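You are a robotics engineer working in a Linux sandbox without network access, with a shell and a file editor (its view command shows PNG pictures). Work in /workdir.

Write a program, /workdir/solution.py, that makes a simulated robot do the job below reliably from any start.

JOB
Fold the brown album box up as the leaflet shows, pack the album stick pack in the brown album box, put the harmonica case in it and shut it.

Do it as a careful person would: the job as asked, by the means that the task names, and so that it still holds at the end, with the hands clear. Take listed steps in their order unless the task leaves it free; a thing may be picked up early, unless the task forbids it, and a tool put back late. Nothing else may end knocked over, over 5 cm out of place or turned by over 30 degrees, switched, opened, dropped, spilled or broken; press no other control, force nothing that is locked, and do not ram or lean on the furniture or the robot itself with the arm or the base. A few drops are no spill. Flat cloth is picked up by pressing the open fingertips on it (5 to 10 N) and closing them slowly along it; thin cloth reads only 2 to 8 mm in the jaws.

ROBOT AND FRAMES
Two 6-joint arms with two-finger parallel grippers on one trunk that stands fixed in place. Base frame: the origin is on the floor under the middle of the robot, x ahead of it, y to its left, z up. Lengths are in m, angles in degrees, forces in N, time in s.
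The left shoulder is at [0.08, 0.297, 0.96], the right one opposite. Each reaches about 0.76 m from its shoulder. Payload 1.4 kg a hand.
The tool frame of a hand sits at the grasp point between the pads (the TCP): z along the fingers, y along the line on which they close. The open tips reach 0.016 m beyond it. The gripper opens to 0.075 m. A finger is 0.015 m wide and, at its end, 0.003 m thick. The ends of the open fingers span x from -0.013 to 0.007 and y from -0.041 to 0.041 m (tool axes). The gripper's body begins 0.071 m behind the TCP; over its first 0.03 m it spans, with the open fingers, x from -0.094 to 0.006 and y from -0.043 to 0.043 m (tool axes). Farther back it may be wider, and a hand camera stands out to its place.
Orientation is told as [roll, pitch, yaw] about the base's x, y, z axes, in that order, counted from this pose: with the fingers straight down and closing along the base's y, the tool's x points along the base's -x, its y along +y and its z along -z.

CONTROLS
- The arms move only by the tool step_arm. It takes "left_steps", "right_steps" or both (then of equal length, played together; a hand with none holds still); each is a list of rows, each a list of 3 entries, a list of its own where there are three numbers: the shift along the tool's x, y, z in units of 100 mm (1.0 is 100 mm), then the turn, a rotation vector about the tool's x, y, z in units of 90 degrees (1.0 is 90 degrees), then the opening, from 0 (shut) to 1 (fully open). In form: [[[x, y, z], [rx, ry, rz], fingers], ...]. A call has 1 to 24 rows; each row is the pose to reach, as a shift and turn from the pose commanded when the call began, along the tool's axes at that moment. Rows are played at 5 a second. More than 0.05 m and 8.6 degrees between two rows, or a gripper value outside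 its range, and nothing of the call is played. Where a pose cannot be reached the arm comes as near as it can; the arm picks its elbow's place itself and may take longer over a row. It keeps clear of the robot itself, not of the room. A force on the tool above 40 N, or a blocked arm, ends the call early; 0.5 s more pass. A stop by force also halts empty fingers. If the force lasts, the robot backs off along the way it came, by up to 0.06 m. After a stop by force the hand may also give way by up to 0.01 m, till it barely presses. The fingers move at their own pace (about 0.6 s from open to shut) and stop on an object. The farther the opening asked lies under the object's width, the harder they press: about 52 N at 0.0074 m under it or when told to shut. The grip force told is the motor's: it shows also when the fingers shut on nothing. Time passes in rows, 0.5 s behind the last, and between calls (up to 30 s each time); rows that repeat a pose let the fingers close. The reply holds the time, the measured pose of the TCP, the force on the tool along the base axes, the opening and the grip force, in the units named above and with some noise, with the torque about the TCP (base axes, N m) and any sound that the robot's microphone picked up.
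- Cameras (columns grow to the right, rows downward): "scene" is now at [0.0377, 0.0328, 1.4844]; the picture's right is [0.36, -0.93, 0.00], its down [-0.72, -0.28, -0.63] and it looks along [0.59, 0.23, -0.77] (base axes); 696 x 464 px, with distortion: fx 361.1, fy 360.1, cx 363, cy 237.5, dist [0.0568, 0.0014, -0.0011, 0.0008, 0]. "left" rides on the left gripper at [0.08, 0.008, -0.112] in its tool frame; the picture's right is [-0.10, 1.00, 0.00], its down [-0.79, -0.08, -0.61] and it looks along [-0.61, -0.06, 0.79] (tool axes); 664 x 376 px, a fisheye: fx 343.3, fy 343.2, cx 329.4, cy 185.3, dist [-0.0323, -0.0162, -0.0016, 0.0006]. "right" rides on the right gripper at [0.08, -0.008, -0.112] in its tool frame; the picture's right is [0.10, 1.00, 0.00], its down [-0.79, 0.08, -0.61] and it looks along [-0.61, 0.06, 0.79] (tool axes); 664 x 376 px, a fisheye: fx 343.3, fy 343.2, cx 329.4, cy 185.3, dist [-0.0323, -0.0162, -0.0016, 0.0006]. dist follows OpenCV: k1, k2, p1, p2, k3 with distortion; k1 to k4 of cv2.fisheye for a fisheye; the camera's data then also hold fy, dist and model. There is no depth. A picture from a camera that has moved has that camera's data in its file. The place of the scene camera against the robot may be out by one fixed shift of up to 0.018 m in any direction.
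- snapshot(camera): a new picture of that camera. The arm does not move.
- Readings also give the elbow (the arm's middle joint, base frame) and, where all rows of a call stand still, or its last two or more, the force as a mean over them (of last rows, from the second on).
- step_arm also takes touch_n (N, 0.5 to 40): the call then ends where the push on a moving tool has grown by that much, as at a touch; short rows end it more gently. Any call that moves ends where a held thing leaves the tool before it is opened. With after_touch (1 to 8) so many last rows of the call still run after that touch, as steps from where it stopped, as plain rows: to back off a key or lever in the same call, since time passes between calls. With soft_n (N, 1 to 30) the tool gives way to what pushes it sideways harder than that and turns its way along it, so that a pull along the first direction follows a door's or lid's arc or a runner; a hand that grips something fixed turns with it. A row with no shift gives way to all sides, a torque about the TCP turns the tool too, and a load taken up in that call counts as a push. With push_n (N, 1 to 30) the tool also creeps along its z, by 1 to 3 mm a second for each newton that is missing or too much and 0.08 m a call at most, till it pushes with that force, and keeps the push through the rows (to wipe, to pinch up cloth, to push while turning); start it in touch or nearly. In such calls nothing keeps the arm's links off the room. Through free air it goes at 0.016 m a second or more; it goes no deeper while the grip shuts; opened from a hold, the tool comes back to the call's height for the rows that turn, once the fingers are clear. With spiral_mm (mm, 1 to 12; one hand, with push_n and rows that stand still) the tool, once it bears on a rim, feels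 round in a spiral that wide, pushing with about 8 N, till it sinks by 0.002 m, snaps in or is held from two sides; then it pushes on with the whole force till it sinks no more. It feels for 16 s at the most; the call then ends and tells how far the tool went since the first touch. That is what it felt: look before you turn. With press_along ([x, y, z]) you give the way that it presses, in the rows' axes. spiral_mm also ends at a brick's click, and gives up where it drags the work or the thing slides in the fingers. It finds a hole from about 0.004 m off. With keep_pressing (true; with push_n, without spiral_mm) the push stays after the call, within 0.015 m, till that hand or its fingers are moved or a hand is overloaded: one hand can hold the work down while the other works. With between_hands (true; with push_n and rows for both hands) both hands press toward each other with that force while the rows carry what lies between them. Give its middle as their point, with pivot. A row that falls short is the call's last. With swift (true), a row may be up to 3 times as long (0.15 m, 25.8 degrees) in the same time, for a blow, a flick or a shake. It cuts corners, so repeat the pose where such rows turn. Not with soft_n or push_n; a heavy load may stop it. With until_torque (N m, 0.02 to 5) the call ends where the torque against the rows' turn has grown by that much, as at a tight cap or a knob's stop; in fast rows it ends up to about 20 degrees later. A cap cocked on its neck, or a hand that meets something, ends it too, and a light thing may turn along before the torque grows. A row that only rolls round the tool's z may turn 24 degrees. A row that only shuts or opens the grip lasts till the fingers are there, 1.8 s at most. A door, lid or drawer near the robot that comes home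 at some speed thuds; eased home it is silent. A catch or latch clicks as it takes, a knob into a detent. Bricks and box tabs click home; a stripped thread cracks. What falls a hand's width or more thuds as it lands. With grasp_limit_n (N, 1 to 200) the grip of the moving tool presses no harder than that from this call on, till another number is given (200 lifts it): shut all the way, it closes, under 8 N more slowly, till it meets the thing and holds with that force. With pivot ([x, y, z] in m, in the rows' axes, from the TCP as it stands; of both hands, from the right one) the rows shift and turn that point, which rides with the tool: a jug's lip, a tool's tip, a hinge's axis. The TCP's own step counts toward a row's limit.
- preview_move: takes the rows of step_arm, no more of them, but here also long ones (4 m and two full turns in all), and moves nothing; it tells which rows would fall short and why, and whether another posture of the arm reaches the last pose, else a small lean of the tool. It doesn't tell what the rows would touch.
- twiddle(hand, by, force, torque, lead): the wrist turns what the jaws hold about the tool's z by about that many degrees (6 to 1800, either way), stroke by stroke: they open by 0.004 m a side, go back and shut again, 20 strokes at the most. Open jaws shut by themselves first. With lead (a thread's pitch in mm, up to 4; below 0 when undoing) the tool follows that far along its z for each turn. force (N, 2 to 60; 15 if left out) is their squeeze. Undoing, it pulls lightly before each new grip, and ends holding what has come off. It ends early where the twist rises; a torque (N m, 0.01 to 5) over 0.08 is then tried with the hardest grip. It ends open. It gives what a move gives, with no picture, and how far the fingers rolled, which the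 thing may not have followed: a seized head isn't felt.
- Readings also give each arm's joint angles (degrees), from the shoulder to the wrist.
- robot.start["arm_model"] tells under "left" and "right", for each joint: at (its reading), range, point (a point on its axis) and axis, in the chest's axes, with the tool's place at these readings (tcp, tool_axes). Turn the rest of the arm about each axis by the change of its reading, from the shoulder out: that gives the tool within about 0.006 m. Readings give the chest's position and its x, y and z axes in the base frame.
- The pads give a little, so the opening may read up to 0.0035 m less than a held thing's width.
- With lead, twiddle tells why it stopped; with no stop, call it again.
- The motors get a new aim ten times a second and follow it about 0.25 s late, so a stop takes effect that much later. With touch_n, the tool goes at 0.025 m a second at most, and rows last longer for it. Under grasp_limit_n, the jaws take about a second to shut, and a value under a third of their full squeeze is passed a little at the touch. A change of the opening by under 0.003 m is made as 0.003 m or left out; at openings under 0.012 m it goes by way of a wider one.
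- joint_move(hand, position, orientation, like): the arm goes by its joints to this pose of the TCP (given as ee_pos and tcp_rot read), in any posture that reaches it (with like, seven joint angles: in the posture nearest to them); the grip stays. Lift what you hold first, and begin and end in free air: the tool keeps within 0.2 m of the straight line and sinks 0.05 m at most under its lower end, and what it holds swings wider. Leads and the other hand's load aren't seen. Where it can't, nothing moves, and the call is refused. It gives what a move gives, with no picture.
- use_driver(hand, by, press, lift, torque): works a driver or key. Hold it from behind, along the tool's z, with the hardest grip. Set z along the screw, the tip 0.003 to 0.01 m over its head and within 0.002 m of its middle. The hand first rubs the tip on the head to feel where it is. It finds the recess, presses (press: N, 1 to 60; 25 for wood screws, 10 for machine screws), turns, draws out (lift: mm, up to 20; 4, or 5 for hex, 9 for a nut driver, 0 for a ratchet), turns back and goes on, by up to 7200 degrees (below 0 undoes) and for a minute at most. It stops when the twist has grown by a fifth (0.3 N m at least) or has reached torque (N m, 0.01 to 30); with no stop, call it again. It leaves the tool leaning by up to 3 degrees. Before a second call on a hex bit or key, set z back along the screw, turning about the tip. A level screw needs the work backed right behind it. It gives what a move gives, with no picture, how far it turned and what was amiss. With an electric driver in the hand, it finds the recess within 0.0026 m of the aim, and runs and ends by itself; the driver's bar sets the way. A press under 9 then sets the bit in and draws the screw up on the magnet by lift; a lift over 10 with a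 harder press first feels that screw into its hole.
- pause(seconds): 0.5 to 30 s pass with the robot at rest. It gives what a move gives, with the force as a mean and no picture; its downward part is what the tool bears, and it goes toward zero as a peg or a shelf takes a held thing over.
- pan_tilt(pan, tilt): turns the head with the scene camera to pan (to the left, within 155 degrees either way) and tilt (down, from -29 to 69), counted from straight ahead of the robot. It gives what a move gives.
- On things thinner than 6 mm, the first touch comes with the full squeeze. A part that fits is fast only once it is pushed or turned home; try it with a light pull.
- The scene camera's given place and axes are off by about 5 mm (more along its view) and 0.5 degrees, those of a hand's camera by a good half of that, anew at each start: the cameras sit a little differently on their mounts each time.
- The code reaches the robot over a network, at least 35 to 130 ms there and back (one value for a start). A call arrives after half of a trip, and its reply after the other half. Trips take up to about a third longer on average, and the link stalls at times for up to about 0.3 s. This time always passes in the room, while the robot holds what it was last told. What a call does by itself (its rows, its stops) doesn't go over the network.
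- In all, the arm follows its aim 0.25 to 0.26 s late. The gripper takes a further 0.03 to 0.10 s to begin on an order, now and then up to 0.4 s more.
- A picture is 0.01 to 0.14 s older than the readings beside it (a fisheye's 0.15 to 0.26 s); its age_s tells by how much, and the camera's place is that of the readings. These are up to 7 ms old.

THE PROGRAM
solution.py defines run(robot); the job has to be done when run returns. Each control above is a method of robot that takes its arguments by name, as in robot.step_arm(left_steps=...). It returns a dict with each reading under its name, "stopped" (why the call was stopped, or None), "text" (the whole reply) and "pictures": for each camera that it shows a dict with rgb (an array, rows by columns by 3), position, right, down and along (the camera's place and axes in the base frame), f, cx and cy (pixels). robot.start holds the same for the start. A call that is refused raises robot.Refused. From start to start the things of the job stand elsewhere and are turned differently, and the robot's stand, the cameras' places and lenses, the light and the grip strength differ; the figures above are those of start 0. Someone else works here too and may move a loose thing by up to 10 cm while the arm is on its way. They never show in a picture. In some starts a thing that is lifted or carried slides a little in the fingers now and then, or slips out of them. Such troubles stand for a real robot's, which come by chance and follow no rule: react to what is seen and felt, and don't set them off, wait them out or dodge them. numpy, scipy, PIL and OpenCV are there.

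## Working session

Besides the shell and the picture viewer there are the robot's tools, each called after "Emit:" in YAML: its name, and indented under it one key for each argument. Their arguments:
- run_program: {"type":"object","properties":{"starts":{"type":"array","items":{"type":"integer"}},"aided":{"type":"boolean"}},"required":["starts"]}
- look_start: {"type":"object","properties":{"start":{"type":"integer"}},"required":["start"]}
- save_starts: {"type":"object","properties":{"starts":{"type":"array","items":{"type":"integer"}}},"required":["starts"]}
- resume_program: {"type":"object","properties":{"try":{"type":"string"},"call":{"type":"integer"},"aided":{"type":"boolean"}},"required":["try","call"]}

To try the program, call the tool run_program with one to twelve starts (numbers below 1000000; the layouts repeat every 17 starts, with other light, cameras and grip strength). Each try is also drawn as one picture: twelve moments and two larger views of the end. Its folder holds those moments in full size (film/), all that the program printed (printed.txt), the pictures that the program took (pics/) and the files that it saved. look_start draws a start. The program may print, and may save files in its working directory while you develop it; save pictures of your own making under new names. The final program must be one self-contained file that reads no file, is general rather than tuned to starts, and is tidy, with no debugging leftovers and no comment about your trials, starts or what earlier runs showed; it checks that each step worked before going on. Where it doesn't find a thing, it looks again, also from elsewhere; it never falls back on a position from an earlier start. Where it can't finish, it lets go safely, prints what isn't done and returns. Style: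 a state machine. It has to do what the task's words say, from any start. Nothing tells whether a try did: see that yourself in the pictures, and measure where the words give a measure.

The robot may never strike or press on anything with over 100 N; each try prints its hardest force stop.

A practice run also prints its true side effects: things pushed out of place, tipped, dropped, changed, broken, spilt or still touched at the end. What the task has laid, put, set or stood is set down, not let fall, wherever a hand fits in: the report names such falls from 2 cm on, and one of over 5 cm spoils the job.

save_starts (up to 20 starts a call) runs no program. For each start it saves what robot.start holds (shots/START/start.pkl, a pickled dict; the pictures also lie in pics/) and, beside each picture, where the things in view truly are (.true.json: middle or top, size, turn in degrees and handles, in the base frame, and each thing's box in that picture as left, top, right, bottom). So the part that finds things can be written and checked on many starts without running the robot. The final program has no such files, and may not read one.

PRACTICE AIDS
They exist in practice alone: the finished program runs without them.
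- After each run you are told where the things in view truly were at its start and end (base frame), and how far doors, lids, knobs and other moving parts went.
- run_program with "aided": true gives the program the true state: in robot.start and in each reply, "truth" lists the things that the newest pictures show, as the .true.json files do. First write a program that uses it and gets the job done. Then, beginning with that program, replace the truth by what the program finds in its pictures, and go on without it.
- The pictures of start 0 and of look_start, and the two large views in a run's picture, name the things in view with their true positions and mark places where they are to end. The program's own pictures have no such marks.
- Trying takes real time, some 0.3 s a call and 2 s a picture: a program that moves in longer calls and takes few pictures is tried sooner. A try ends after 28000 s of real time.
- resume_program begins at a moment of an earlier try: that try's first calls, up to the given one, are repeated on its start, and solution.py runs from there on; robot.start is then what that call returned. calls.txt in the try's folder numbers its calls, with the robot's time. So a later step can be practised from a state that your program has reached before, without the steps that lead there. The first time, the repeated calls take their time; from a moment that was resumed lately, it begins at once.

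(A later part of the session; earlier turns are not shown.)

Emit:
run_program:
  starts: [14,15]
  aided: true

```text
start 14: the program ran to its end; ended at 48 s after 36 calls; force stops 0; side effects: merch box is still touched; picture: runs/011_start14/film.png
truly, at the start (base frame, m): brown album box middle [0.432, 0.086, 0.741], turned 43.0 degrees; album stick pack middle [0.564, -0.139, 0.749], turned -105.0 degrees; brown album box inside top [0.43, 0.088, 0.743], turned 43.0 degrees; harmonica case middle [0.692, -0.058, 0.751], turned 138.0 degrees; brown album box back wall middle [0.359, 0.164, 0.741], turned to -0.0 degrees (shut 90.0, open 0.0); brown album box left back ear middle [0.271, 0.08, 0.741], turned to 0.0 degrees (shut 90.0, open 0.0); brown album box lid middle [0.289, 0.237, 0.741], turned to 0.0 degrees (shut 90.0, open 0.0); brown album box left lid wing middle [0.207, 0.163, 0.741], turned to 0.0 degrees (shut 90.0, open 0.0); brown album box left side middle [0.343, 0.003, 0.741], turned to 0.0 degrees (shut 90.0, open 0.0); brown album box left front ear middle [0.417, -0.075, 0.741], turned to -0.0 degrees (shut 90.0, open 0.0); brown album box right back ear middle [0.447, 0.246, 0.741], turned to 0.0 degrees (shut 90.0, open 0.0); brown album box lid flap middle [0.223, 0.307, 0.741], turned to 0.0 degrees (shut 90.0, open 0.0); brown album box right lid wing middle [0.368, 0.315, 0.741], turned to 0.0 degrees (shut 90.0, open 0.0); brown album box right side middle [0.52, 0.169, 0.741], turned to 0.0 degrees (shut 90.0, open 0.0); brown album box front wall middle [0.505, 0.009, 0.741], turned to -0.0 degrees (shut 90.0, open 0.0); brown album box wall top middle [0.524, -0.011, 0.741], turned to -0.0 degrees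 (shut 90.0, open 0.0)
truly, at the end (base frame, m): brown album box middle [0.431, 0.087, 0.741], turned 43.0 degrees; album stick pack middle [0.564, -0.139, 0.749], turned -105.0 degrees; brown album box inside top [0.43, 0.088, 0.743], turned 43.0 degrees; harmonica case middle [0.692, -0.058, 0.751], turned 138.0 degrees; brown album box left front ear middle [0.416, -0.075, 0.744], turned to 4.6 degrees (shut 90.0, open 0.0); brown album box back wall middle [0.359, 0.164, 0.741], turned to 0.1 degrees (shut 90.0, open 0.0); brown album box left side middle [0.343, 0.004, 0.742], turned to 0.1 degrees (shut 90.0, open 0.0); brown album box front wall middle [0.504, 0.009, 0.742], turned to 0.0 degrees (shut 90.0, open 0.0); brown album box left back ear middle [0.271, 0.081, 0.742], turned to 0.1 degrees (shut 90.0, open 0.0); brown album box right side middle [0.52, 0.169, 0.742], turned to 0.1 degrees (shut 90.0, open 0.0); brown album box right back ear middle [0.447, 0.246, 0.742], turned to 0.1 degrees (shut 90.0, open 0.0); brown album box wall top middle [0.523, -0.011, 0.742], turned to -0.0 degrees (shut 90.0, open 0.0); brown album box inner wall middle [0.542, -0.031, 0.742], turned to -0.0 degrees (shut 90.0, open 0.0); brown album box lid middle [0.29, 0.238, 0.742], turned to -0.1 degrees (shut 90.0, open 0.0); brown album box left lid wing middle [0.207, 0.164, 0.742], turned to -0.0 degrees (shut 90.0, open 0.0); brown album box right lid wing middle [0.368, 0.316, 0.742], turned to -0.0 degrees (shut 90.0, open 0.0)
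truly, parts that move: brown album box back wall turns from 90 (shut) to 0 (open) degrees: -0 at the start, -0 to 0.1 on the way, 0.1 at the end; brown album box left back ear turns from 90 (shut) to 0 (open) degrees: 0 at the start, 0 to 0.1 on the way, 0.1 at the end; brown album box lid turns from 90 (shut) to 0 (open) degrees: 0 at the start, -0.1 to 0 on the way, -0.1 at the end; brown album box left lid wing turns from 90 (shut) to 0 (open) degrees: 0 at the start, 0 to 0 on the way, -0 at the end; brown album box left side turns from 90 (shut) to 0 (open) degrees: 0 at the start, 0 to 0.1 on the way, 0.1 at the end; brown album box left front ear turns from 90 (shut) to 0 (open) degrees: -0 at the start, -0 to 19.5 on the way, 4.6 at the end; brown album box right back ear turns from 90 (shut) to 0 (open) degrees: 0 at the start, 0 to 0.1 on the way, 0.1 at the end; brown album box lid flap turns from 90 (shut) to 0 (open) degrees: 0 at the start, 0 to 0 on the way, 0 at the end

start 15: the program ran to its end; ended at 58 s after 36 calls; force stops 0; side effects: merch box is still touched; picture: runs/011_start15/film.png
truly, at the start (base frame, m): brown album box middle [0.42, 0.071, 0.741], turned 44.0 degrees; album stick pack middle [0.562, -0.223, 0.749], turned 72.0 degrees; brown album box inside top [0.419, 0.072, 0.743], turned 44.0 degrees; harmonica case middle [0.596, -0.094, 0.751], turned 129.0 degrees; brown album box left back ear middle [0.26, 0.062, 0.741], turned to 0.0 degrees (shut 90.0, open 0.0); brown album box left lid wing middle [0.194, 0.144, 0.741], turned to 0.0 degrees (shut 90.0, open 0.0); brown album box back wall middle [0.346, 0.147, 0.741], turned to -0.0 degrees (shut 90.0, open 0.0); brown album box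 left side middle [0.334, -0.014, 0.741], turned to 0.0 degrees (shut 90.0, open 0.0); brown album box lid middle [0.275, 0.219, 0.741], turned to 0.0 degrees (shut 90.0, open 0.0); brown album box lid flap middle [0.208, 0.288, 0.741], turned to 0.0 degrees (shut 90.0, open 0.0); brown album box left front ear middle [0.409, -0.09, 0.741], turned to -0.0 degrees (shut 90.0, open 0.0); brown album box right back ear middle [0.433, 0.231, 0.741], turned to 0.0 degrees (shut 90.0, open 0.0); brown album box right lid wing middle [0.352, 0.299, 0.741], turned to 0.0 degrees (shut 90.0, open 0.0); brown album box front wall middle [0.495, -0.005, 0.741], turned to -0.0 degrees (shut 90.0, open 0.0); brown album box right side middle [0.507, 0.156, 0.741], turned to 0.0 degrees (shut 90.0, open 0.0); brown album box wall top middle [0.514, -0.025, 0.741], turned to -0.0 degrees (shut 90.0, open 0.0)
truly, at the end (base frame, m): brown album box middle [0.418, 0.069, 0.741], turned 44.0 degrees; album stick pack middle [0.562, -0.223, 0.749], turned 72.0 degrees; brown album box inside top [0.417, 0.071, 0.743], turned 44.0 degrees; harmonica case middle [0.596, -0.094, 0.751], turned 129.0 degrees; brown album box left side middle [0.332, -0.015, 0.741], turned to -0.0 degrees (shut 90.0, open 0.0); brown album box right side middle [0.505, 0.154, 0.742], turned to 0.1 degrees (shut 90.0, open 0.0); brown album box left front ear middle [0.407, -0.092, 0.742], turned to 0.1 degrees (shut 90.0, open 0.0); brown album box left back ear middle [0.258, 0.061, 0.742], turned to 0.1 degrees (shut 90.0, open 0.0); brown album box right back ear middle [0.431, 0.23, 0.742], turned to 0.1 degrees (shut 90.0, open 0.0); brown album box back wall middle [0.344, 0.146, 0.741], turned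 to 0.0 degrees (shut 90.0, open 0.0); brown album box right front ear middle [0.58, 0.077, 0.742], turned to 0.0 degrees (shut 90.0, open 0.0); brown album box front wall middle [0.492, -0.007, 0.742], turned to 0.1 degrees (shut 90.0, open 0.0); brown album box wall top middle [0.512, -0.027, 0.742], turned to 0.0 degrees (shut 90.0, open 0.0); brown album box inner wall middle [0.531, -0.046, 0.742], turned to 0.0 degrees (shut 90.0, open 0.0); brown album box right lid wing middle [0.351, 0.298, 0.742], turned to 0.0 degrees (shut 90.0, open 0.0); brown album box lid middle [0.274, 0.218, 0.742], turned to -0.0 degrees (shut 90.0, open 0.0)
truly, parts that move: brown album box left back ear turns from 90 (shut) to 0 (open) degrees: 0 at the start, 0 to 0.1 on the way, 0.1 at the end; brown album box left lid wing turns from 90 (shut) to 0 (open) degrees: 0 at the start, 0 to 0 on the way, -0 at the end; brown album box back wall turns from 90 (shut) to 0 (open) degrees: -0 at the start, -0 to 0.1 on the way, 0 at the end; brown album box left side turns from 90 (shut) to 0 (open) degrees: 0 at the start, 0 to 1.2 on the way, -0 at the end; brown album box lid turns from 90 (shut) to 0 (open) degrees: 0 at the start, 0 to 0 on the way, -0 at the end; brown album box lid flap turns from 90 (shut) to 0 (open) degrees: 0 at the start, 0 to 0 on the way, 0 at the end; brown album box left front ear turns from 90 (shut) to 0 (open) degrees: -0 at the start, -0 to 0.1 on the way, 0.1 at the end; brown album box right back ear turns from 90 (shut) to 0 (open) degrees: 0 at the start, 0 to 0.1 on the way, 0.1 at the end
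```

```bash
cd /workdir/runs; for d in $(ls -d * | tail -2); do echo $d; cat $d/log.txt; ls $d/pics/*.png | xargs -n1 basename | xargs; done
```

```text
011_start14
4 hold pt [ 0.1 50.3  2.7] F [ -0.2  -0.4 -13.3] [ 0.2  2.3 13.1]  box [0.432, 0.086, 0.741] 43.0 t0
7 land pt [-118.4 -145.6    0.1] F [ 0.4  0.5 -0.6] [-3.3  0.7  2.9]  box [0.432, 0.086, 0.741] 43.0 t0
8 in pt [-117.7 -131.9    0.8] F [ 0.5  4.2 -0.2] [ 0.2 -5.   0.8]  box [0.432, 0.086, 0.741] 43.0 t0
9 push pt [-117.2 -132.3    1. ] F [ 0.4  3.9 -0.1] [ 3.6 -5.4  1.2]  box [0.432, 0.086, 0.741] 43.0 t0
10 up pt [-118.6 -132.3    3. ] F [0.3 4.2 4.6] [ 1.1 -3.8 -1.3] lfe=1.3 box [0.431, 0.086, 0.741] 43.0 t0
11 up pt [-118.7 -132.3    5.2] F [0.3 4.2 5.1] [-0.8 -4.1 -2. ] lfe=3.5 box [0.431, 0.086, 0.741] 43.0 t0
12 up pt [-118.4 -131.7   10.8] F [0.3 3.9 4. ] [ 2.  -4.7 -1.5] lfe=8.7 box [0.431, 0.086, 0.741] 43.0 t0
13 up pt [-119.1 -130.8   14.3] F [-0.2  3.6  2.3] [ 2.2 -3.5 -1.1] lfe=12.5 box [0.431, 0.086, 0.741] 43.0 t0
14 up pt [-118.7 -130.1   19.1] F [0.4 3.5 3.8] [ 2.1 -4.1 -1.2] lfe=16.9 box [0.431, 0.086, 0.741] 43.0 t0
15 up pt [-119.5 -128.9   21.4] F [-0.2  3.3  2.8] [ 0.5 -4.4 -0.6] lfe=19.5 box [0.431, 0.086, 0.741] 43.0 t0
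16 up pt [-118.2 -113.7   26.9] F [0.2 1.4 3.2] [ 0.1 -0.1 -0.2] lfe=4.6 box [0.431, 0.086, 0.741] 43.0 t0
17 up pt [-119.6 -111.2   34.1] F [0.3 0.3 3.9] [-2.5 -0.2 -0.2] lfe=4.6 box [0.431, 0.086, 0.741] 43.0 t0
18 up pt [-117.1 -108.7   43.4] F [-0.1  0.1  3.6] [-0.8  0.8 -1.4] lfe=4.6 box [0.431, 0.086, 0.741] 43.0 t0
STOP None ['right hand out of reach, approached as far as the arm can: row 1 (row 1: the arm would meet the other arm; short by 0.007 m and 0.0 degrees)']
21 fold 25 pt [-118.2 -104.7   35.5] F [0. 0. 0.] [ 1.2 -0.5  0.8] lfe=4.6 box [0.431, 0.086, 0.741] 43.0 t0
STOP None ['right hand out of reach, approached as far as the arm can: row 1 (row 1: the arm would meet the other arm; short by 0.021 m and 1.0 degrees)']
22    back pt [-118.4 -104.7   35.6] F [0. 0. 0.] [ 1.  -2.2  1.2] lfe=4.6 box [0.431, 0.086, 0.741] 43.0 t0
STOP None ['right hand out of reach, approached as far as the arm can: row 1 (row 1: the arm would meet the other arm; short by 0.018 m and 1.0 degrees)']
23 fold 10 pt [-118.5 -104.6   35.5] F [0. 0. 0.] [ 0.9 -0.3  0.6] lfe=4.6 box [0.431, 0.086, 0.741] 43.0 t0
STOP None ['right hand out of reach, approached as far as the arm can: row 1 (row 1: the arm would meet the other arm; short by 0.021 m and 1.0 degrees)']
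24    back pt [-118.5 -104.6   35.5] F [0. 0. 0.] [ 0.5 -1.1  0.4] lfe=4.6 box [0.431, 0.086, 0.741] 43.0 t0
STOP None ['right hand out of reach, approached as far as the arm can: row 1 (row 1: the arm would meet the other arm; short by 0.018 m and 1.0 degrees)']
25 fold -5 pt [-118.6 -104.5   35.4] F [0. 0. 0.] [0.5 0.1 0.2] lfe=4.6 box [0.431, 0.086, 0.741] 43.0 t0
STOP None ['right hand out of reach, approached as far as the arm can: row 1 (row 1: the arm would meet the other arm; short by 0.02 m and 1.0 degrees)']
26    back pt [-118.7 -104.5   35.4] F [0. 0. 0.] [ 0.6 -0.4 -0.3] lfe=4.6 box [0.431, 0.086, 0.741] 43.0 t0
STOP None ['right hand out of reach, approached as far as the arm can: row 1 (row 1: the arm would meet the other arm; short by 0.015 m and 1.0 degrees)']
27 fold -20 pt [-118.7 -104.5   35.4] F [0. 0. 0.] [-0.3 -0.2  0.1] lfe=4.6 box [0.431, 0.086, 0.741] 43.0 t0
28    back pt [-112.2 -115.7   26.5] F [-0.4 -1.7 -4.2] [-3.4  2.5  6.6] lfe=4.6 box [0.431, 0.086, 0.741] 43.0 t0
STOP None ['right hand out of reach, approached as far as the arm can: row 1 (row 1: the arm would meet the other arm; short by 0.014 m and 1.0 degrees)']
29 fold -35 pt [-111.7 -112.1   27.9] F [0. 0. 0.] [-0.4 -0.7  4.7] lfe=4.6 box [0.431, 0.086, 0.741] 43.0 t0
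30    back pt [-112.5 -112.8   23.7] F [-1.2 -2.7 -3.7] [-2.5  1.5 12.3] lfe=4.6 box [0.431, 0.086, 0.741] 43.0 t0
STOP None ['right hand out of reach, approached as far as the arm can: row 1 (row 1: the arm would meet the other arm; short by 0.018 m and 2.0 degrees)']
31 fold -50 pt [-112.4 -108.8   24. ] F [0. 0. 0.] [ 0.1 -1.5  8.5] lfe=4.6 box [0.431, 0.086, 0.741] 43.0 t0
32    back pt [-112.  -113.5   23.2] F [-0.6 -2.4 -1.7] [-9.7  1.6 12.4] lfe=4.6 box [0.431, 0.086, 0.741] 43.0 t0
34 wait pt [-111.7 -113.5   23.3] F [-0.6 -2.5 -1.9] [-6.3  1.9 11.6] lfe=4.6 box [0.431, 0.086, 0.741] 43.0 t0
35 wait pt [-111.4 -113.7   23.2] F [-0.6 -2.4 -2.1] [-5.9  2.1 10.7] lfe=4.6 box [0.431, 0.087, 0.741] 43.0 t0
36 wait pt [-111.2 -113.8   23. ] F [-0.6 -2.4 -2.1] [-6.4  2.1 11.9] lfe=4.6 box [0.431, 0.087, 0.741] 43.0 t0
000_left.png 000_right.png 000_scene.png 007_scene.png 022_right.png 023_scene.png 037_scene.png
011_start15
4 hold pt [63.7  0.9 -0.2] F [ -0.1  -0.2 -26.4] [-0.7 -1.1 27.3]  box [0.42, 0.071, 0.741] 44.0 t0
7 land pt [-158.1    0.1    1.4] F [ 0.5  0.6 -5.9] [0.3 0.  7.5]  box [0.42, 0.071, 0.741] 44.0 t0
8 in pt [-138.3    0.7    2.3] F [ 3.8  0.3 -3.2] [-6.9 -0.2  2.2]  box [0.42, 0.071, 0.741] 44.0 t0
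STOP None ['right hand out of reach, approached as far as the arm can: row 3 (row 3: the arm would meet the other arm; short by 0.026 m and 5.0 degrees)']
9 push pt [-136.1   -0.8    2.9] F [0. 0. 0.] [-11.8   0.9   2.2]  box [0.42, 0.071, 0.741] 44.0 t0
STOP None ['right hand out of reach, approached as far as the arm can: row 1 (row 1: the arm would meet the other arm; short by 0.032 m and 6.0 degrees)']
10 up pt [-136.1   -0.8    3. ] F [0. 0. 0.] [-12.5   0.3   2.1]  box [0.42, 0.071, 0.741] 44.0 t0
STOP None ['right hand out of reach, approached as far as the arm can: row 1 (row 1: the arm would meet the other arm; short by 0.033 m and 6.0 degrees)']
11 up pt [-136.    -0.7    3. ] F [0. 0. 0.] [-12.6  -0.4   1.9]  box [0.42, 0.071, 0.741] 44.0 t0
STOP None ['right hand out of reach, approached as far as the arm can: row 1 (row 1: the arm would meet the other arm; short by 0.041 m and 8.0 degrees)']
12 up pt [-135.9   -0.8    3. ] F [0. 0. 0.] [-12.   -0.4   1.6]  box [0.42, 0.071, 0.741] 44.0 t0
STOP None ['right hand out of reach, approached as far as the arm can: row 1 (row 1: the arm would meet the other arm; short by 0.041 m and 8.0 degrees)']
13 up pt [-135.9   -0.8    3. ] F [0. 0. 0.] [-12.9  -0.7   2. ]  box [0.42, 0.071, 0.741] 44.0 t0
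STOP None ['right hand out of reach, approached as far as the arm can: row 1 (row 1: the arm would meet the other arm; short by 0.037 m and 7.0 degrees)']
14 up pt [-135.9   -0.8    3. ] F [0. 0. 0.] [-11.5  -0.6   2.3]  box [0.42, 0.071, 0.741] 44.0 t0
STOP None ['right hand out of reach, approached as far as the arm can: row 1 (row 1: the arm would meet the other arm; short by 0.031 m and 6.0 degrees)']
15 up pt [-135.8   -0.8    3. ] F [0. 0. 0.] [-12.4   0.1   1.1]  box [0.42, 0.071, 0.741] 44.0 t0
STOP None ['right hand out of reach, approached as far as the arm can: row 1 (row 1: the arm would meet the other arm; short by 0.028 m and 6.0 degrees)']
16 up pt [-135.8   -0.8    3. ] F [0. 0. 0.] [-12.7  -0.1   1.2]  box [0.42, 0.071, 0.741] 44.0 t0
STOP None ['right hand out of reach, approached as far as the arm can: row 1 (row 1: the arm would meet the other arm; short by 0.036 m and 7.0 degrees)']
17 up pt [-135.7   -0.8    3. ] F [0. 0. 0.] [-12.4  -0.1   2.1]  box [0.421, 0.071, 0.741] 44.0 t0
STOP None ['right hand out of reach, approached as far as the arm can: row 1 (row 1: the arm would meet the other arm; short by 0.025 m and 4.0 degrees)']
18 up pt [-135.6   -0.8    3. ] F [0. 0. 0.] [-11.8  -0.7   2. ]  box [0.421, 0.072, 0.741] 44.0 t0
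STOP None ['right hand out of reach, approached as far as the arm can: row 1 (row 1: the arm would meet the other arm; short by 0.026 m and 3.0 degrees)']
21 fold 25 pt [-135.6   -0.8    3. ] F [0. 0. 0.] [-11.4  -0.4   2.1]  box [0.421, 0.072, 0.741] 44.0 t0
STOP stopped in row 1 (right hand): the arm was blocked (hand on something outside); the commanded pose is now the measured one []
22    back pt [-146.7    0.5    5.4] F [0. 0. 0.] [-0.3 -0.2  0.5] ls=1.2 box [0.421, 0.072, 0.741] 44.0 t0
23 fold 10 pt [-95.8  -0.2  27.3] F [-1.   0.5 -2.1] [-2.8 -0.8  0. ] ls=1.2 box [0.421, 0.072, 0.741] 44.0 t0
24    back pt [-132.3   -0.    14.2] F [-1.6 -0.8  4.1] [ 2.   0.1 -0.1] ls=1.2 box [0.421, 0.072, 0.741] 44.0 t0
STOP None ['right hand out of reach, approached as far as the arm can: row 4 (row 4: the arm would meet the other arm; short by 0.004 m and 0.0 degrees)']
25 fold -5 pt [-85.8  -0.8  25.9] F [0. 0. 0.] [-4.2 -0.2  0.6] ls=1.2 box [0.421, 0.072, 0.741] 44.0 t0
26    back pt [-144.6    0.3   11.3] F [ 0.7 -0.4  1.5] [ 2.7 -0.1 -1.9] ls=1.2 box [0.421, 0.072, 0.741] 44.0 t0
STOP None ['right hand out of reach, approached as far as the arm can: row 5 (row 5: the arm would meet the other arm; short by 0.009 m and 0.0 degrees)']
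27 fold -20 pt [-98.2   1.5  19. ] F [0. 0. 0.] [-2.4 -0.5  0.9] ls=1.2 box [0.421, 0.072, 0.741] 44.0 t0
28    back pt [-144.8    2.8   10.4] F [ 0.2 -1.2  4.4] [ 3.1 -0.5 -0.2] ls=1.2 box [0.421, 0.072, 0.741] 44.0 t0
STOP None ['right hand out of reach, approached as far as the arm can: row 6 (row 6: the arm would meet the other arm; short by 0.013 m and 0.0 degrees)']
29 fold -35 pt [-96.5   3.9  14.9] F [0. 0. 0.] [-2.4  0.4  0.4] ls=1.2 box [0.421, 0.072, 0.741] 44.0 t0
30    back pt [-145.6    0.5    8.7] F [ 0.2 -0.7  4.1] [ 3.  -0.2 -1.9]  box [0.419, 0.07, 0.742] 44.0 t0
STOP None ['right hand out of reach, approached as far as the arm can: row 5 (row 5: the arm would meet the other arm; short by 0.005 m and 0.0 degrees)']
31 fold -50 pt [-98.9   3.7  12. ] F [0. 0. 0.] [-2.9  0.6  0.8]  box [0.419, 0.07, 0.742] 44.0 t0
32    back pt [-144.2    0.2    9.4] F [ 0.4 -0.5  2.6] [ 2.2 -0.  -1.4]  box [0.418, 0.07, 0.742] 44.0 t0
34 wait pt [-144.4   -0.4    9.5] F [ 0.5 -0.4  2.2] [ 2.   0.3 -0.4]  box [0.418, 0.07, 0.742] 44.0 t0
35 wait pt [-144.6   -0.5    9.7] F [ 0.5 -0.4  2.2] [ 2.8  0.2 -1.2]  box [0.418, 0.069, 0.741] 44.0 t0
36 wait pt [-144.7   -0.5    9.9] F [ 0.5 -0.3  2. ] [ 1.7  0.6 -1.4]  box [0.418, 0.069, 0.741] 44.0 t0
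000_left.png 000_right.png 000_scene.png 007_scene.png 022_right.png 023_scene.png 038_scene.png
```

```bash
cd /workdir; ls; ls dev runs; cat dev/base0.py dev/base1.py
```

```text
dev
pics
runs
shots
solution.py
start0
dev:
base0.py
base1.py
e1.py
mont.py
t.py
tools.py

runs:
002_start6
003_start6
004_start4
005_start4
006_start15
007_start15
007_start2
008_start14
008_start15
009_start14
009_start15
010_start14
011_start14
011_start15
import numpy as np, cv2, json
from scipy.spatial.transform import Rotation as Rot
R0=np.diag([-1.,1,-1])
def rpy2R(r): return Rot.from_euler('xyz',r,degrees=True).as_matrix()@R0
def R2rpy(R): return Rot.from_matrix(R@R0.T).as_euler('xyz',degrees=True)
def unit(v): v=np.array(v,float); return v/np.linalg.norm(v)
def camR(c): return np.array([c['right'],c['down'],c['along']],float)
def Kmat(c): return np.array([[c['f'],0,c['cx']],[0,c['fy'],c['cy']],[0,0,1.]])
def project(c,P):
    P=np.asarray(P,float); sh=P.shape[:-1]
    Q=(P.reshape(-1,3)-np.array(c['position']))@camR(c).T
    d=np.array(c['dist'],float)
    if c['model']=='fisheye':
        r=np.hypot(Q[:,0],Q[:,1])+1e-12; th=np.arctan2(r,Q[:,2]); t2=th*th
        s=th*(1+t2*(d[0]+t2*(d[1]+t2*(d[2]+t2*d[3]))))/r
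        x,y=Q[:,0]*s,Q[:,1]*s
    else:
        x0,y0=Q[:,0]/Q[:,2],Q[:,1]/Q[:,2]; r2=x0*x0+y0*y0
        k=1+r2*(d[0]+r2*(d[1]+r2*d[4]))
        x=x0*k+2*d[2]*x0*y0+d[3]*(r2+2*x0*x0); y=y0*k+d[2]*(r2+2*y0*y0)+2*d[3]*x0*y0
    return np.stack([c['f']*x+c['cx'],c['fy']*y+c['cy']],-1).reshape(sh+(2,))
def rays(c,uv):
    uv=np.array(uv,float).reshape(-1,1,2); d=np.array(c['dist'],float)
    if c['model']=='fisheye': n=cv2.fisheye.undistortPoints(uv,Kmat(c),d)
    else: n=cv2.undistortPoints(uv,Kmat(c),d)
    n=np.c_[n.reshape(-1,2),np.ones(len(uv))]
    return n@camR(c)
def onplane(c,uv,z):
    r=rays(c,uv); p=np.array(c['position']); return p+r*((z-p[2])/r[:,2:3])
BASE={'left':np.array([0.06,0.3,0.96]),'right':np.array([0.06,-0.3,0.96])}
L1=0.264; L2=np.hypot(0.245,0.06); A2=np.degrees(np.arctan2(0.06,0.245))
QLO=np.array([-148,-88,2,-88,2,-118.]); QHI=np.array([148,118,175,88,178,118.])
def ik(hand,p,R):
    """joints (6) or None; sign conventions of the right arm; also points"""
    a=R[:,2]; W2=p-0.1663*a-0.044*R[:,0]; v=W2-BASE[hand]
    q1=np.arctan2(v[1],v[0]); r=np.array([np.cos(q1),np.sin(q1),0]); n=np.array([-np.sin(q1),np.cos(q1),0])
    q6=np.arcsin(np.clip(a@n,-1,1)); ph=np.arctan2(-a[2],a@r)
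    d=np.cos(ph)*r-np.sin(ph)*np.array([0,0,1.]); W1=W2-0.074*d
    u=(W1-BASE[hand])@r-0.02; w=W1[2]-0.96; D=np.hypot(u,w)
    slack=L1+L2-D
    Dc=min(D,L1+L2-1e-9)
    e=np.arccos(np.clip((Dc*Dc-L1*L1-L2*L2)/(2*L1*L2),-1,1))
    q2=np.arctan2(u,w)-np.arctan2(L2*np.sin(e),L1+L2*np.cos(e))
    q4=np.degrees(e)+A2; q2=np.degrees(q2); q5=np.degrees(ph)-(q2+q4-90)
    x0=np.cross(n,d); y0=np.cross(a,x0)
    q7=np.degrees(np.arctan2(R[:,0]@y0,R[:,0]@x0))
    q=np.array([np.degrees(q1),q2,q4,q5,90-np.degrees(q6),q7])
    return q,slack
def margin(hand,p,R):
    q,s=ik(hand,p,R)
    return min(np.min(q-QLO),np.min(QHI-q),s*1000)
TIP=np.array([-0.003,0,0.016]); ZT=0.74
def Rz(a): return Rot.from_euler('z',a,degrees=True).as_matrix()
def Ry(a): return Rot.from_euler('y',a,degrees=True).as_matrix()
def Rx(a): return Rot.from_euler('x',a,degrees=True).as_matrix()
def ori(az,tilt=0,roll=0): return Rz(az)@Ry(-tilt)@Rz(roll)@R0
LOG=open('log.txt','w') if __name__!='base1' else None
np.set_printoptions(precision=4,suppress=True,linewidth=200)
def P(*a): print(*a,file=LOG,flush=True)
class Rig:
    def __init__(s,robot):
        s.robot=robot; s.r=robot.start; s.n=0
        s.cmd={h:s.meas(h) for h in BASE}; s.grip={h:min(1,s.r[h+'_gripper_width']/0.075) for h in BASE}
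    def meas(s,h): return np.array(s.r[h+'_ee_pos']),rpy2R(s.r[h+'_tcp_rot'])
    def tip(s,h): p,R=s.meas(h); return p+R@TIP
    def call(s,name,**k):
        s.n+=1; s.r=getattr(s.robot,name)(**k); return s.r
    def rec(s,tag=''):
        d={k:v for k,v in s.r.items() if k not in('text','pictures')}; d['cmd']={h:(p.tolist(),R.tolist()) for h,(p,R) in s.cmd.items()}; d['n']=s.n; d['tag']=tag
        with open('rec.jsonl','a') as f: f.write(json.dumps(d)+'\n')
    def snap(s,c):
        s.n+=1; r=s.robot.snapshot(camera=c); s.truth=r.get('truth'); return r['pictures'][c]
    def jm(s,h,tip,R):
        p=np.array(tip)-R@TIP
        s.call('joint_move',hand=h,position=p.tolist(),orientation=R2rpy(R).tolist()); s.cmd[h]=(p,R)
        if s.r['stopped']: P('JM STOP',s.r['stopped'])
    def dense(s,h,way,v,w):
        p,R=s.cmd[h]; t=p+R@TIP; g=s.grip[h]; out=[]
        for wp in way:
            t1=np.array(wp[0],float) if wp[0] is not None else t; R1=wp[1] if len(wp)>1 and wp[1] is not None else R; g1=wp[2] if len(wp)>2 else g
            rv=Rot.from_matrix(R.T@R1).as_rotvec()
            n=max(1,int(np.ceil(max(np.linalg.norm(t1-t)/(v*0.2),np.degrees(np.linalg.norm(rv))/(w*0.2)))))
            for i in range(1,n+1):
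                Ri=R@Rot.from_rotvec(rv*i/n).as_matrix(); out.append((t+(t1-t)*i/n-Ri@TIP,Ri,g+(g1-g)*i/n))
            t,R,g=t1,R1,g1
        return out
    def go(s,v=0.15,w=40,opts={},**ways):
        D={h:s.dense(h,way,v,w) for h,way in ways.items()}
        n=max(map(len,D.values()))
        for h in D:
            D[h]+=[D[h][-1]]*(n-len(D[h]))
            m=min(margin(h,p,R) for p,R,g in D[h])
            if m<0: P('!! margin',h,m,ik(h,*D[h][-1][:2]))
        for i in range(0,n,24):
            k={}
            for h in D:
                p0,Rc=s.cmd[h]
                k[h+'_steps']=[[(Rc.T@(p-p0)*10).tolist(),(Rot.from_matrix(Rc.T@R).as_rotvec()/(np.pi/2)).tolist(),float(np.clip(g,0,1))] for p,R,g in D[h][i:i+24]]
            r=s.call('step_arm',**k,**opts)
            for h in D:
                p,R,g=D[h][i:i+24][-1]; s.cmd[h]=(p,R); s.grip[h]=g
            s.rec('go')
            short=[l for l in r['text'].split('\n') if 'out of reach' in l]
            if r['stopped'] or short:
                P('STOP',r['stopped'],short)
                for h in D: s.cmd[h]=s.meas(h)
                return r
        return r
class Frame:
    def __init__(s,c,yaw): s.c=np.array([c[0],c[1],ZT]); s.yaw=yaw; s.R=Rz(yaw)
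    def __call__(s,x,y,z): return s.c+s.R@np.array([x,y,z])/1000
    def inv(s,p): return s.R.T@(np.array(p)-s.c)*1000
def things(tr):
    tr=tr['things'] if isinstance(tr,dict) else tr
    return {t['name'].replace('brown album box','').strip() or 'box':t for t in tr}
def state(tr):
    T=things(tr)
    return ' '.join('%s=%s'%(''.join(w[0] for w in k.split()) if k!='lid' else 'lid',t['now']) for k,t in sorted(T.items()) if 'now' in t and abs(t['now'])>0.5)+(' box %s %s t%s'%(T['box']['centre'],T['box']['yaw'],T['box']['tilt']) if 'box' in T else '')
def fk(hand,q):
    O=[];A=[]
    R=Rz(q[0]); p=BASE[hand].copy(); O.append(p); A.append(R[:,2])
    p=p+R@[0.02,0,0]; R=R@Ry(q[1]); O.append(p); A.append(R[:,1])
    p=p+R@[0,0,0.264]; R=R@Ry(q[2]-90); O.append(p); A.append(R[:,1])
    p=p+R@[0.245,0,0.06]; R=R@Ry(q[3]); O.append(p); A.append(R[:,1])
    p=p+R@[0.074,0,0]; R=R@Rz(90-q[4]); O.append(p); A.append(-R[:,2])
    R=R@Rx(q[5]); O.append(p); A.append(R[:,0])
    p=p+R@[0.1663,0,-0.044]; R=R@np.array([[0,0,1],[0,1,0],[-1,0,0.]])
    return p,R,np.array(O),np.array(A)
KP=np.array([80,80,80,10,10,10.]); FR=np.array([0.3,0.85,0.6,0.7,0.25,0.3])
def jv(h,q,pt):
    p,R,O,A=fk(h,q); return np.cross(A,p+R@pt-O).T
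class Rig2(Rig):
    def q(s,h): return ik(h,*s.meas(h))[0]
    def pt(s,h,pt): p,R=s.meas(h); return p+R@pt
    def force(s,h,pt):
        q=s.q(h); e=ik(h,*s.cmd[h])[0]-q
        return np.linalg.lstsq((jv(h,q,pt).T)/(KP*FR)[:,None],np.radians(e)/FR,rcond=None)[0],e
    def soft(s,h,pt,way,v=0.05,w=30,start=None,hold=0):
        """way: (point, R, force, grip)"""
        p,R=s.meas(h); t=p+R@pt if start is None else start; F=s.F.get(h,np.zeros(3)); g=s.grip[h]; Q=[ik(h,t-R@pt,R)[0]]; Fs=[]; G=[]
        for t1,R1,F1,g1 in way:
            rv=Rot.from_matrix(R.T@R1).as_rotvec(); F1=np.array(F1,float)
            n=max(1,int(np.ceil(max(np.linalg.norm(t1-t)/(v*0.2),np.degrees(np.linalg.norm(rv))/(w*0.2),np.linalg.norm(F1-F)/3))))
            for i in range(1,n+1):
                Ri=R@Rot.from_rotvec(rv*i/n).as_matrix(); Q.append(ik(h,t+(t1-t)*i/n-Ri@pt,Ri)[0]); Fs.append(F+(F1-F)*i/n); G.append(g+(g1-g)*i/n)
            t,R,F,g=t1,R1,F1,g1
        s.F[h]=F; D=[]; sg=s.sg.get(h,np.zeros(6))
        for i in range(1,len(Q)):
            sg=np.clip(sg+(Q[i]-Q[i-1])/0.1,-1,1)
            qc=Q[i]+sg*FR+np.degrees(jv(h,Q[i],pt).T@Fs[i-1]/KP)
            D.append(fk(h,qc)[:2]+(G[i-1],))
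        s.sg[h]=sg; D+=[D[-1]]*hold
        E=[]; p,R=s.cmd[h]
        for p1,R1,g in D:
            rv=Rot.from_matrix(R.T@R1).as_rotvec(); n=max(1,int(np.ceil(max(np.linalg.norm(p1-p)/0.045,np.degrees(np.linalg.norm(rv))/8))))
            E+=[(p+(p1-p)*i/n,R@Rot.from_rotvec(rv*i/n).as_matrix(),g) for i in range(1,n+1)]; p,R=p1,R1
        D=E
        for i in range(0,len(D),24):
            p0,Rc=s.cmd[h]
            r=s.call('step_arm',**{h+'_steps':[[(Rc.T@(p-p0)*10).tolist(),(Rot.from_matrix(Rc.T@R).as_rotvec()/(np.pi/2)).tolist(),float(np.clip(g,0,1))] for p,R,g in D[i:i+24]]})
            p,R,g=D[i:i+24][-1]; s.cmd[h]=(p,R); s.grip[h]=g; s.rec('soft')
            short=[l for l in r['text'].split('\n') if 'out of reach' in l]
            if r['stopped'] or short:
                P('STOP',r['stopped'],short); s.cmd[h]=s.meas(h); return r
        return r
    F={}; sg={}
```

```bash
cd /workdir; cat dev/e1.py; cat dev/tools.py; cat dev/mont.py; ls shots/0 shots/0/pics
```

```text
def run(robot):
    g=Rig2(robot); T=things(robot.start['truth']); B=Frame(T['box']['centre'],T['box']['yaw'])
    for h in BASE: g.jm(h,g.tip(h)+[0,0,0.005],g.meas(h)[1])
    def rep(tag,h='right'):
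        pt=PT if h=='right' else TIP; F,e=g.force(h,pt)
        P(g.n,tag,'pt',B.inv(g.pt(h,pt)).round(1),'F',(B.R.T@F).round(1),(B.R.T@g.r[h+'_contact_force']).round(1),state(g.r['truth']))
    RL=ori(B.yaw-90,0); V=lambda x,y,z:B.R@[x,y,z]; O=V(0,0,0)
    ear=B.yaw==43
    hp=(0,50) if ear else (65,0)
    g.soft('left',TIP,[(B(*hp,100),RL,O,0),(B(*hp,12),RL,O,0)],v=0.15)
    g.soft('left',TIP,[(B(*hp,3),RL,O,0),(B(*hp,2),RL,V(0,0,-12 if ear else -25),0)]); rep('hold','left')
    tilt=7; gr=1
    if ear:
        RR=ori(B.yaw+90,tilt,-90); N=4; L=57; H=np.array([-117,-78.5,0]); u=np.array([0,-1.,0]); name='left front ear'
    else:
        RR=ori(B.yaw,tilt,-90); N=13; L=50; H=np.array([-96.5,0,0]); u=np.array([-1.,0,0]); name='left side'
    PT=TIP+[0,0.039*np.sign(-RR[2,1]),0]
    Q=lambda r,z:B(*(H+u*r+[0,0,z])); W=lambda fi,fz:V(*(-u*fi+[0,0,fz]))
    cur=lambda:((B.inv(g.pt('right',PT))-H)@u,B.inv(g.pt('right',PT))[2])
    g.soft('right',PT,[(Q(L+30,100),RR,O,gr),(Q(L+10,10),RR,O,gr)],v=0.15); g.snap('scene')
    g.soft('right',PT,[(Q(L+10,1),RR,W(0,-1),gr)],v=0.03); rep('land'); r0,z0=cur()
    g.soft('right',PT,[(Q(L+8,z0),RR,W(2,-1),gr),(Q(L-6,z0),RR,W(4,-1.5),gr)],v=0.02); rep('in'); r0,z0=cur()
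    g.soft('right',PT,[(Q(r0,z0),RR,W(N,-1.5),gr)],v=0.03); rep('push'); r0,z0=cur()
    for a in (4,8,12,16,20,25,30,40,50):
        a=np.radians(a)
        g.soft('right',PT,[(Q(r0-L*(1-np.cos(a)),z0+L*np.sin(a)),RR,W(N*np.cos(a)**4,-N*0.4*np.sin(a)*np.cos(a)**4),gr)],v=0.03); rep('up')
    g.snap('right'); g.snap('scene')
    for x in (25,10,-5,-20,-35,-50):
        g.soft('right',PT,[(Q(x,24),RR,O,gr)],v=0.06); rep('fold %d'%x)
        g.soft('right',PT,[(Q(45,15),RR,O,gr)],v=0.1); rep('   back')
    g.snap('scene')
    for i in range(3): g.call('pause',seconds=5); rep('wait')
import sys,json,glob,pickle
sys.path.insert(0,'/workdir/dev')
from base0 import *
np.set_printoptions(precision=3,suppress=True,linewidth=160)
def loadpic(f):
    c=json.load(open(f.replace('.png','.json'))); c['rgb']=cv2.imread(f)[:,:,::-1].copy(); return c
def Rz(a): return Rot.from_euler('z',a,degrees=True).as_matrix()
def ortho(c,ctr,yaw,xr,yr,res,z=0.743):
    xs=np.arange(xr[0],xr[1],res); ys=np.arange(yr[0],yr[1],res)
    Y,X=np.meshgrid(ys,xs[::-1])
    P=np.stack([X,-Y,0*X],-1)@Rz(yaw).T+np.array([ctr[0],ctr[1],z])
    uv=project(c,P).astype(np.float32)
    return cv2.remap(c['rgb'][:,:,::-1],uv[...,0],uv[...,1],cv2.INTER_CUBIC)
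from base0 import *
SG={'left':np.array([-1,1,1,1,-1,-1.]),'right':np.ones(6)}
def qread(d,h):
    q=np.array(d[h+'_joint angles'])[[0,1,3,4,5,6]]
    if h=='left': q=q*SG[h]+np.array([0,0,0,0,180,0])
    return q
def fk(hand,q):
    Rz_=lambda a:Rot.from_euler('z',a,degrees=True).as_matrix(); Ry_=lambda a:Rot.from_euler('y',a,degrees=True).as_matrix(); Rx_=lambda a:Rot.from_euler('x',a,degrees=True).as_matrix()
    O=[];A=[]
    R=Rz_(q[0]); p=BASE[hand].copy(); O.append(p); A.append(R[:,2])
    p=p+R@[0.02,0,0]; R=R@Ry_(q[1]); O.append(p); A.append(R[:,1])
    p=p+R@[0,0,0.264]; R=R@Ry_(q[2]-90); O.append(p); A.append(R[:,1])
    p=p+R@[0.245,0,0.06]; R=R@Ry_(q[3]); O.append(p); A.append(R[:,1])
    p=p+R@[0.074,0,0]; R=R@Rz_(90-q[4]); O.append(p); A.append(-R[:,2])
    R=R@Rx_(q[5]); O.append(p); A.append(R[:,0])
    p=p+R@[0.1663,0,-0.044]; R=R@np.array([[0,0,1],[0,1,0],[-1,0,0.]])
    return p,R,np.array(O),np.array(A)
def jac(hand,q,pt=None):
    p,R,O,A=fk(hand,q); pt=p if pt is None else pt
    return np.vstack([np.cross(A,pt-O).T,A.T])
def recs(run): return [json.loads(l) for l in open(sorted(glob.glob('/workdir/runs/%s*'%run))[-1]+'/rec.jsonl')]
import sys,glob,cv2,numpy as np,os
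# usage: mont.py run cols scale name...   (names: 004_left, film/03, or a glob)
if os.path.exists('/tmp/m.png'): os.remove('/tmp/m.png')
run=sorted(glob.glob('/workdir/runs/%s*'%(sys.argv[1] if sys.argv[1]!='-' else '')))[-1]; cols=int(sys.argv[2]); sc=float(sys.argv[3])
ims=[]
for n in sys.argv[4:]:
    crop=None
    if ':' in n: n,c=n.split(':'); crop=list(map(int,c.split(',')))
    fs=sorted(glob.glob(f'{run}/pics/{n}.png')+glob.glob(f'{run}/{n}.png')+glob.glob(f'{run}/{n}.jpg'))
    for f in fs:
        im=cv2.imread(f)
        if '/pics/' in f and 'scene' not in f: im=cv2.rotate(im,cv2.ROTATE_180)
        if crop: im=im[crop[1]:crop[3],crop[0]:crop[2]]
        im=cv2.resize(im,None,fx=sc,fy=sc,interpolation=cv2.INTER_AREA if sc<1 else cv2.INTER_CUBIC)
        cv2.putText(im,os.path.basename(f)[:-4],(3,14),0,0.5,(0,255,255),1); ims.append(im)
W=max(i.shape[1] for i in ims); rows=[]
for k in range(0,len(ims),cols):
    g=ims[k:k+cols]; H=max(i.shape[0] for i in g); r=np.zeros((H,W*cols,3),np.uint8)
    for j,i in enumerate(g): r[:i.shape[0],j*W:j*W+i.shape[1]]=i
    rows.append(r)
cv2.imwrite('/tmp/m.png',np.vstack(rows))
shots/0:
pics
start.pkl

shots/0/pics:
000_left.json
000_left.png
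000_left.true.json
000_right.json
000_right.png
000_right.true.json
000_scene.json
000_scene.png
000_scene.true.json
```

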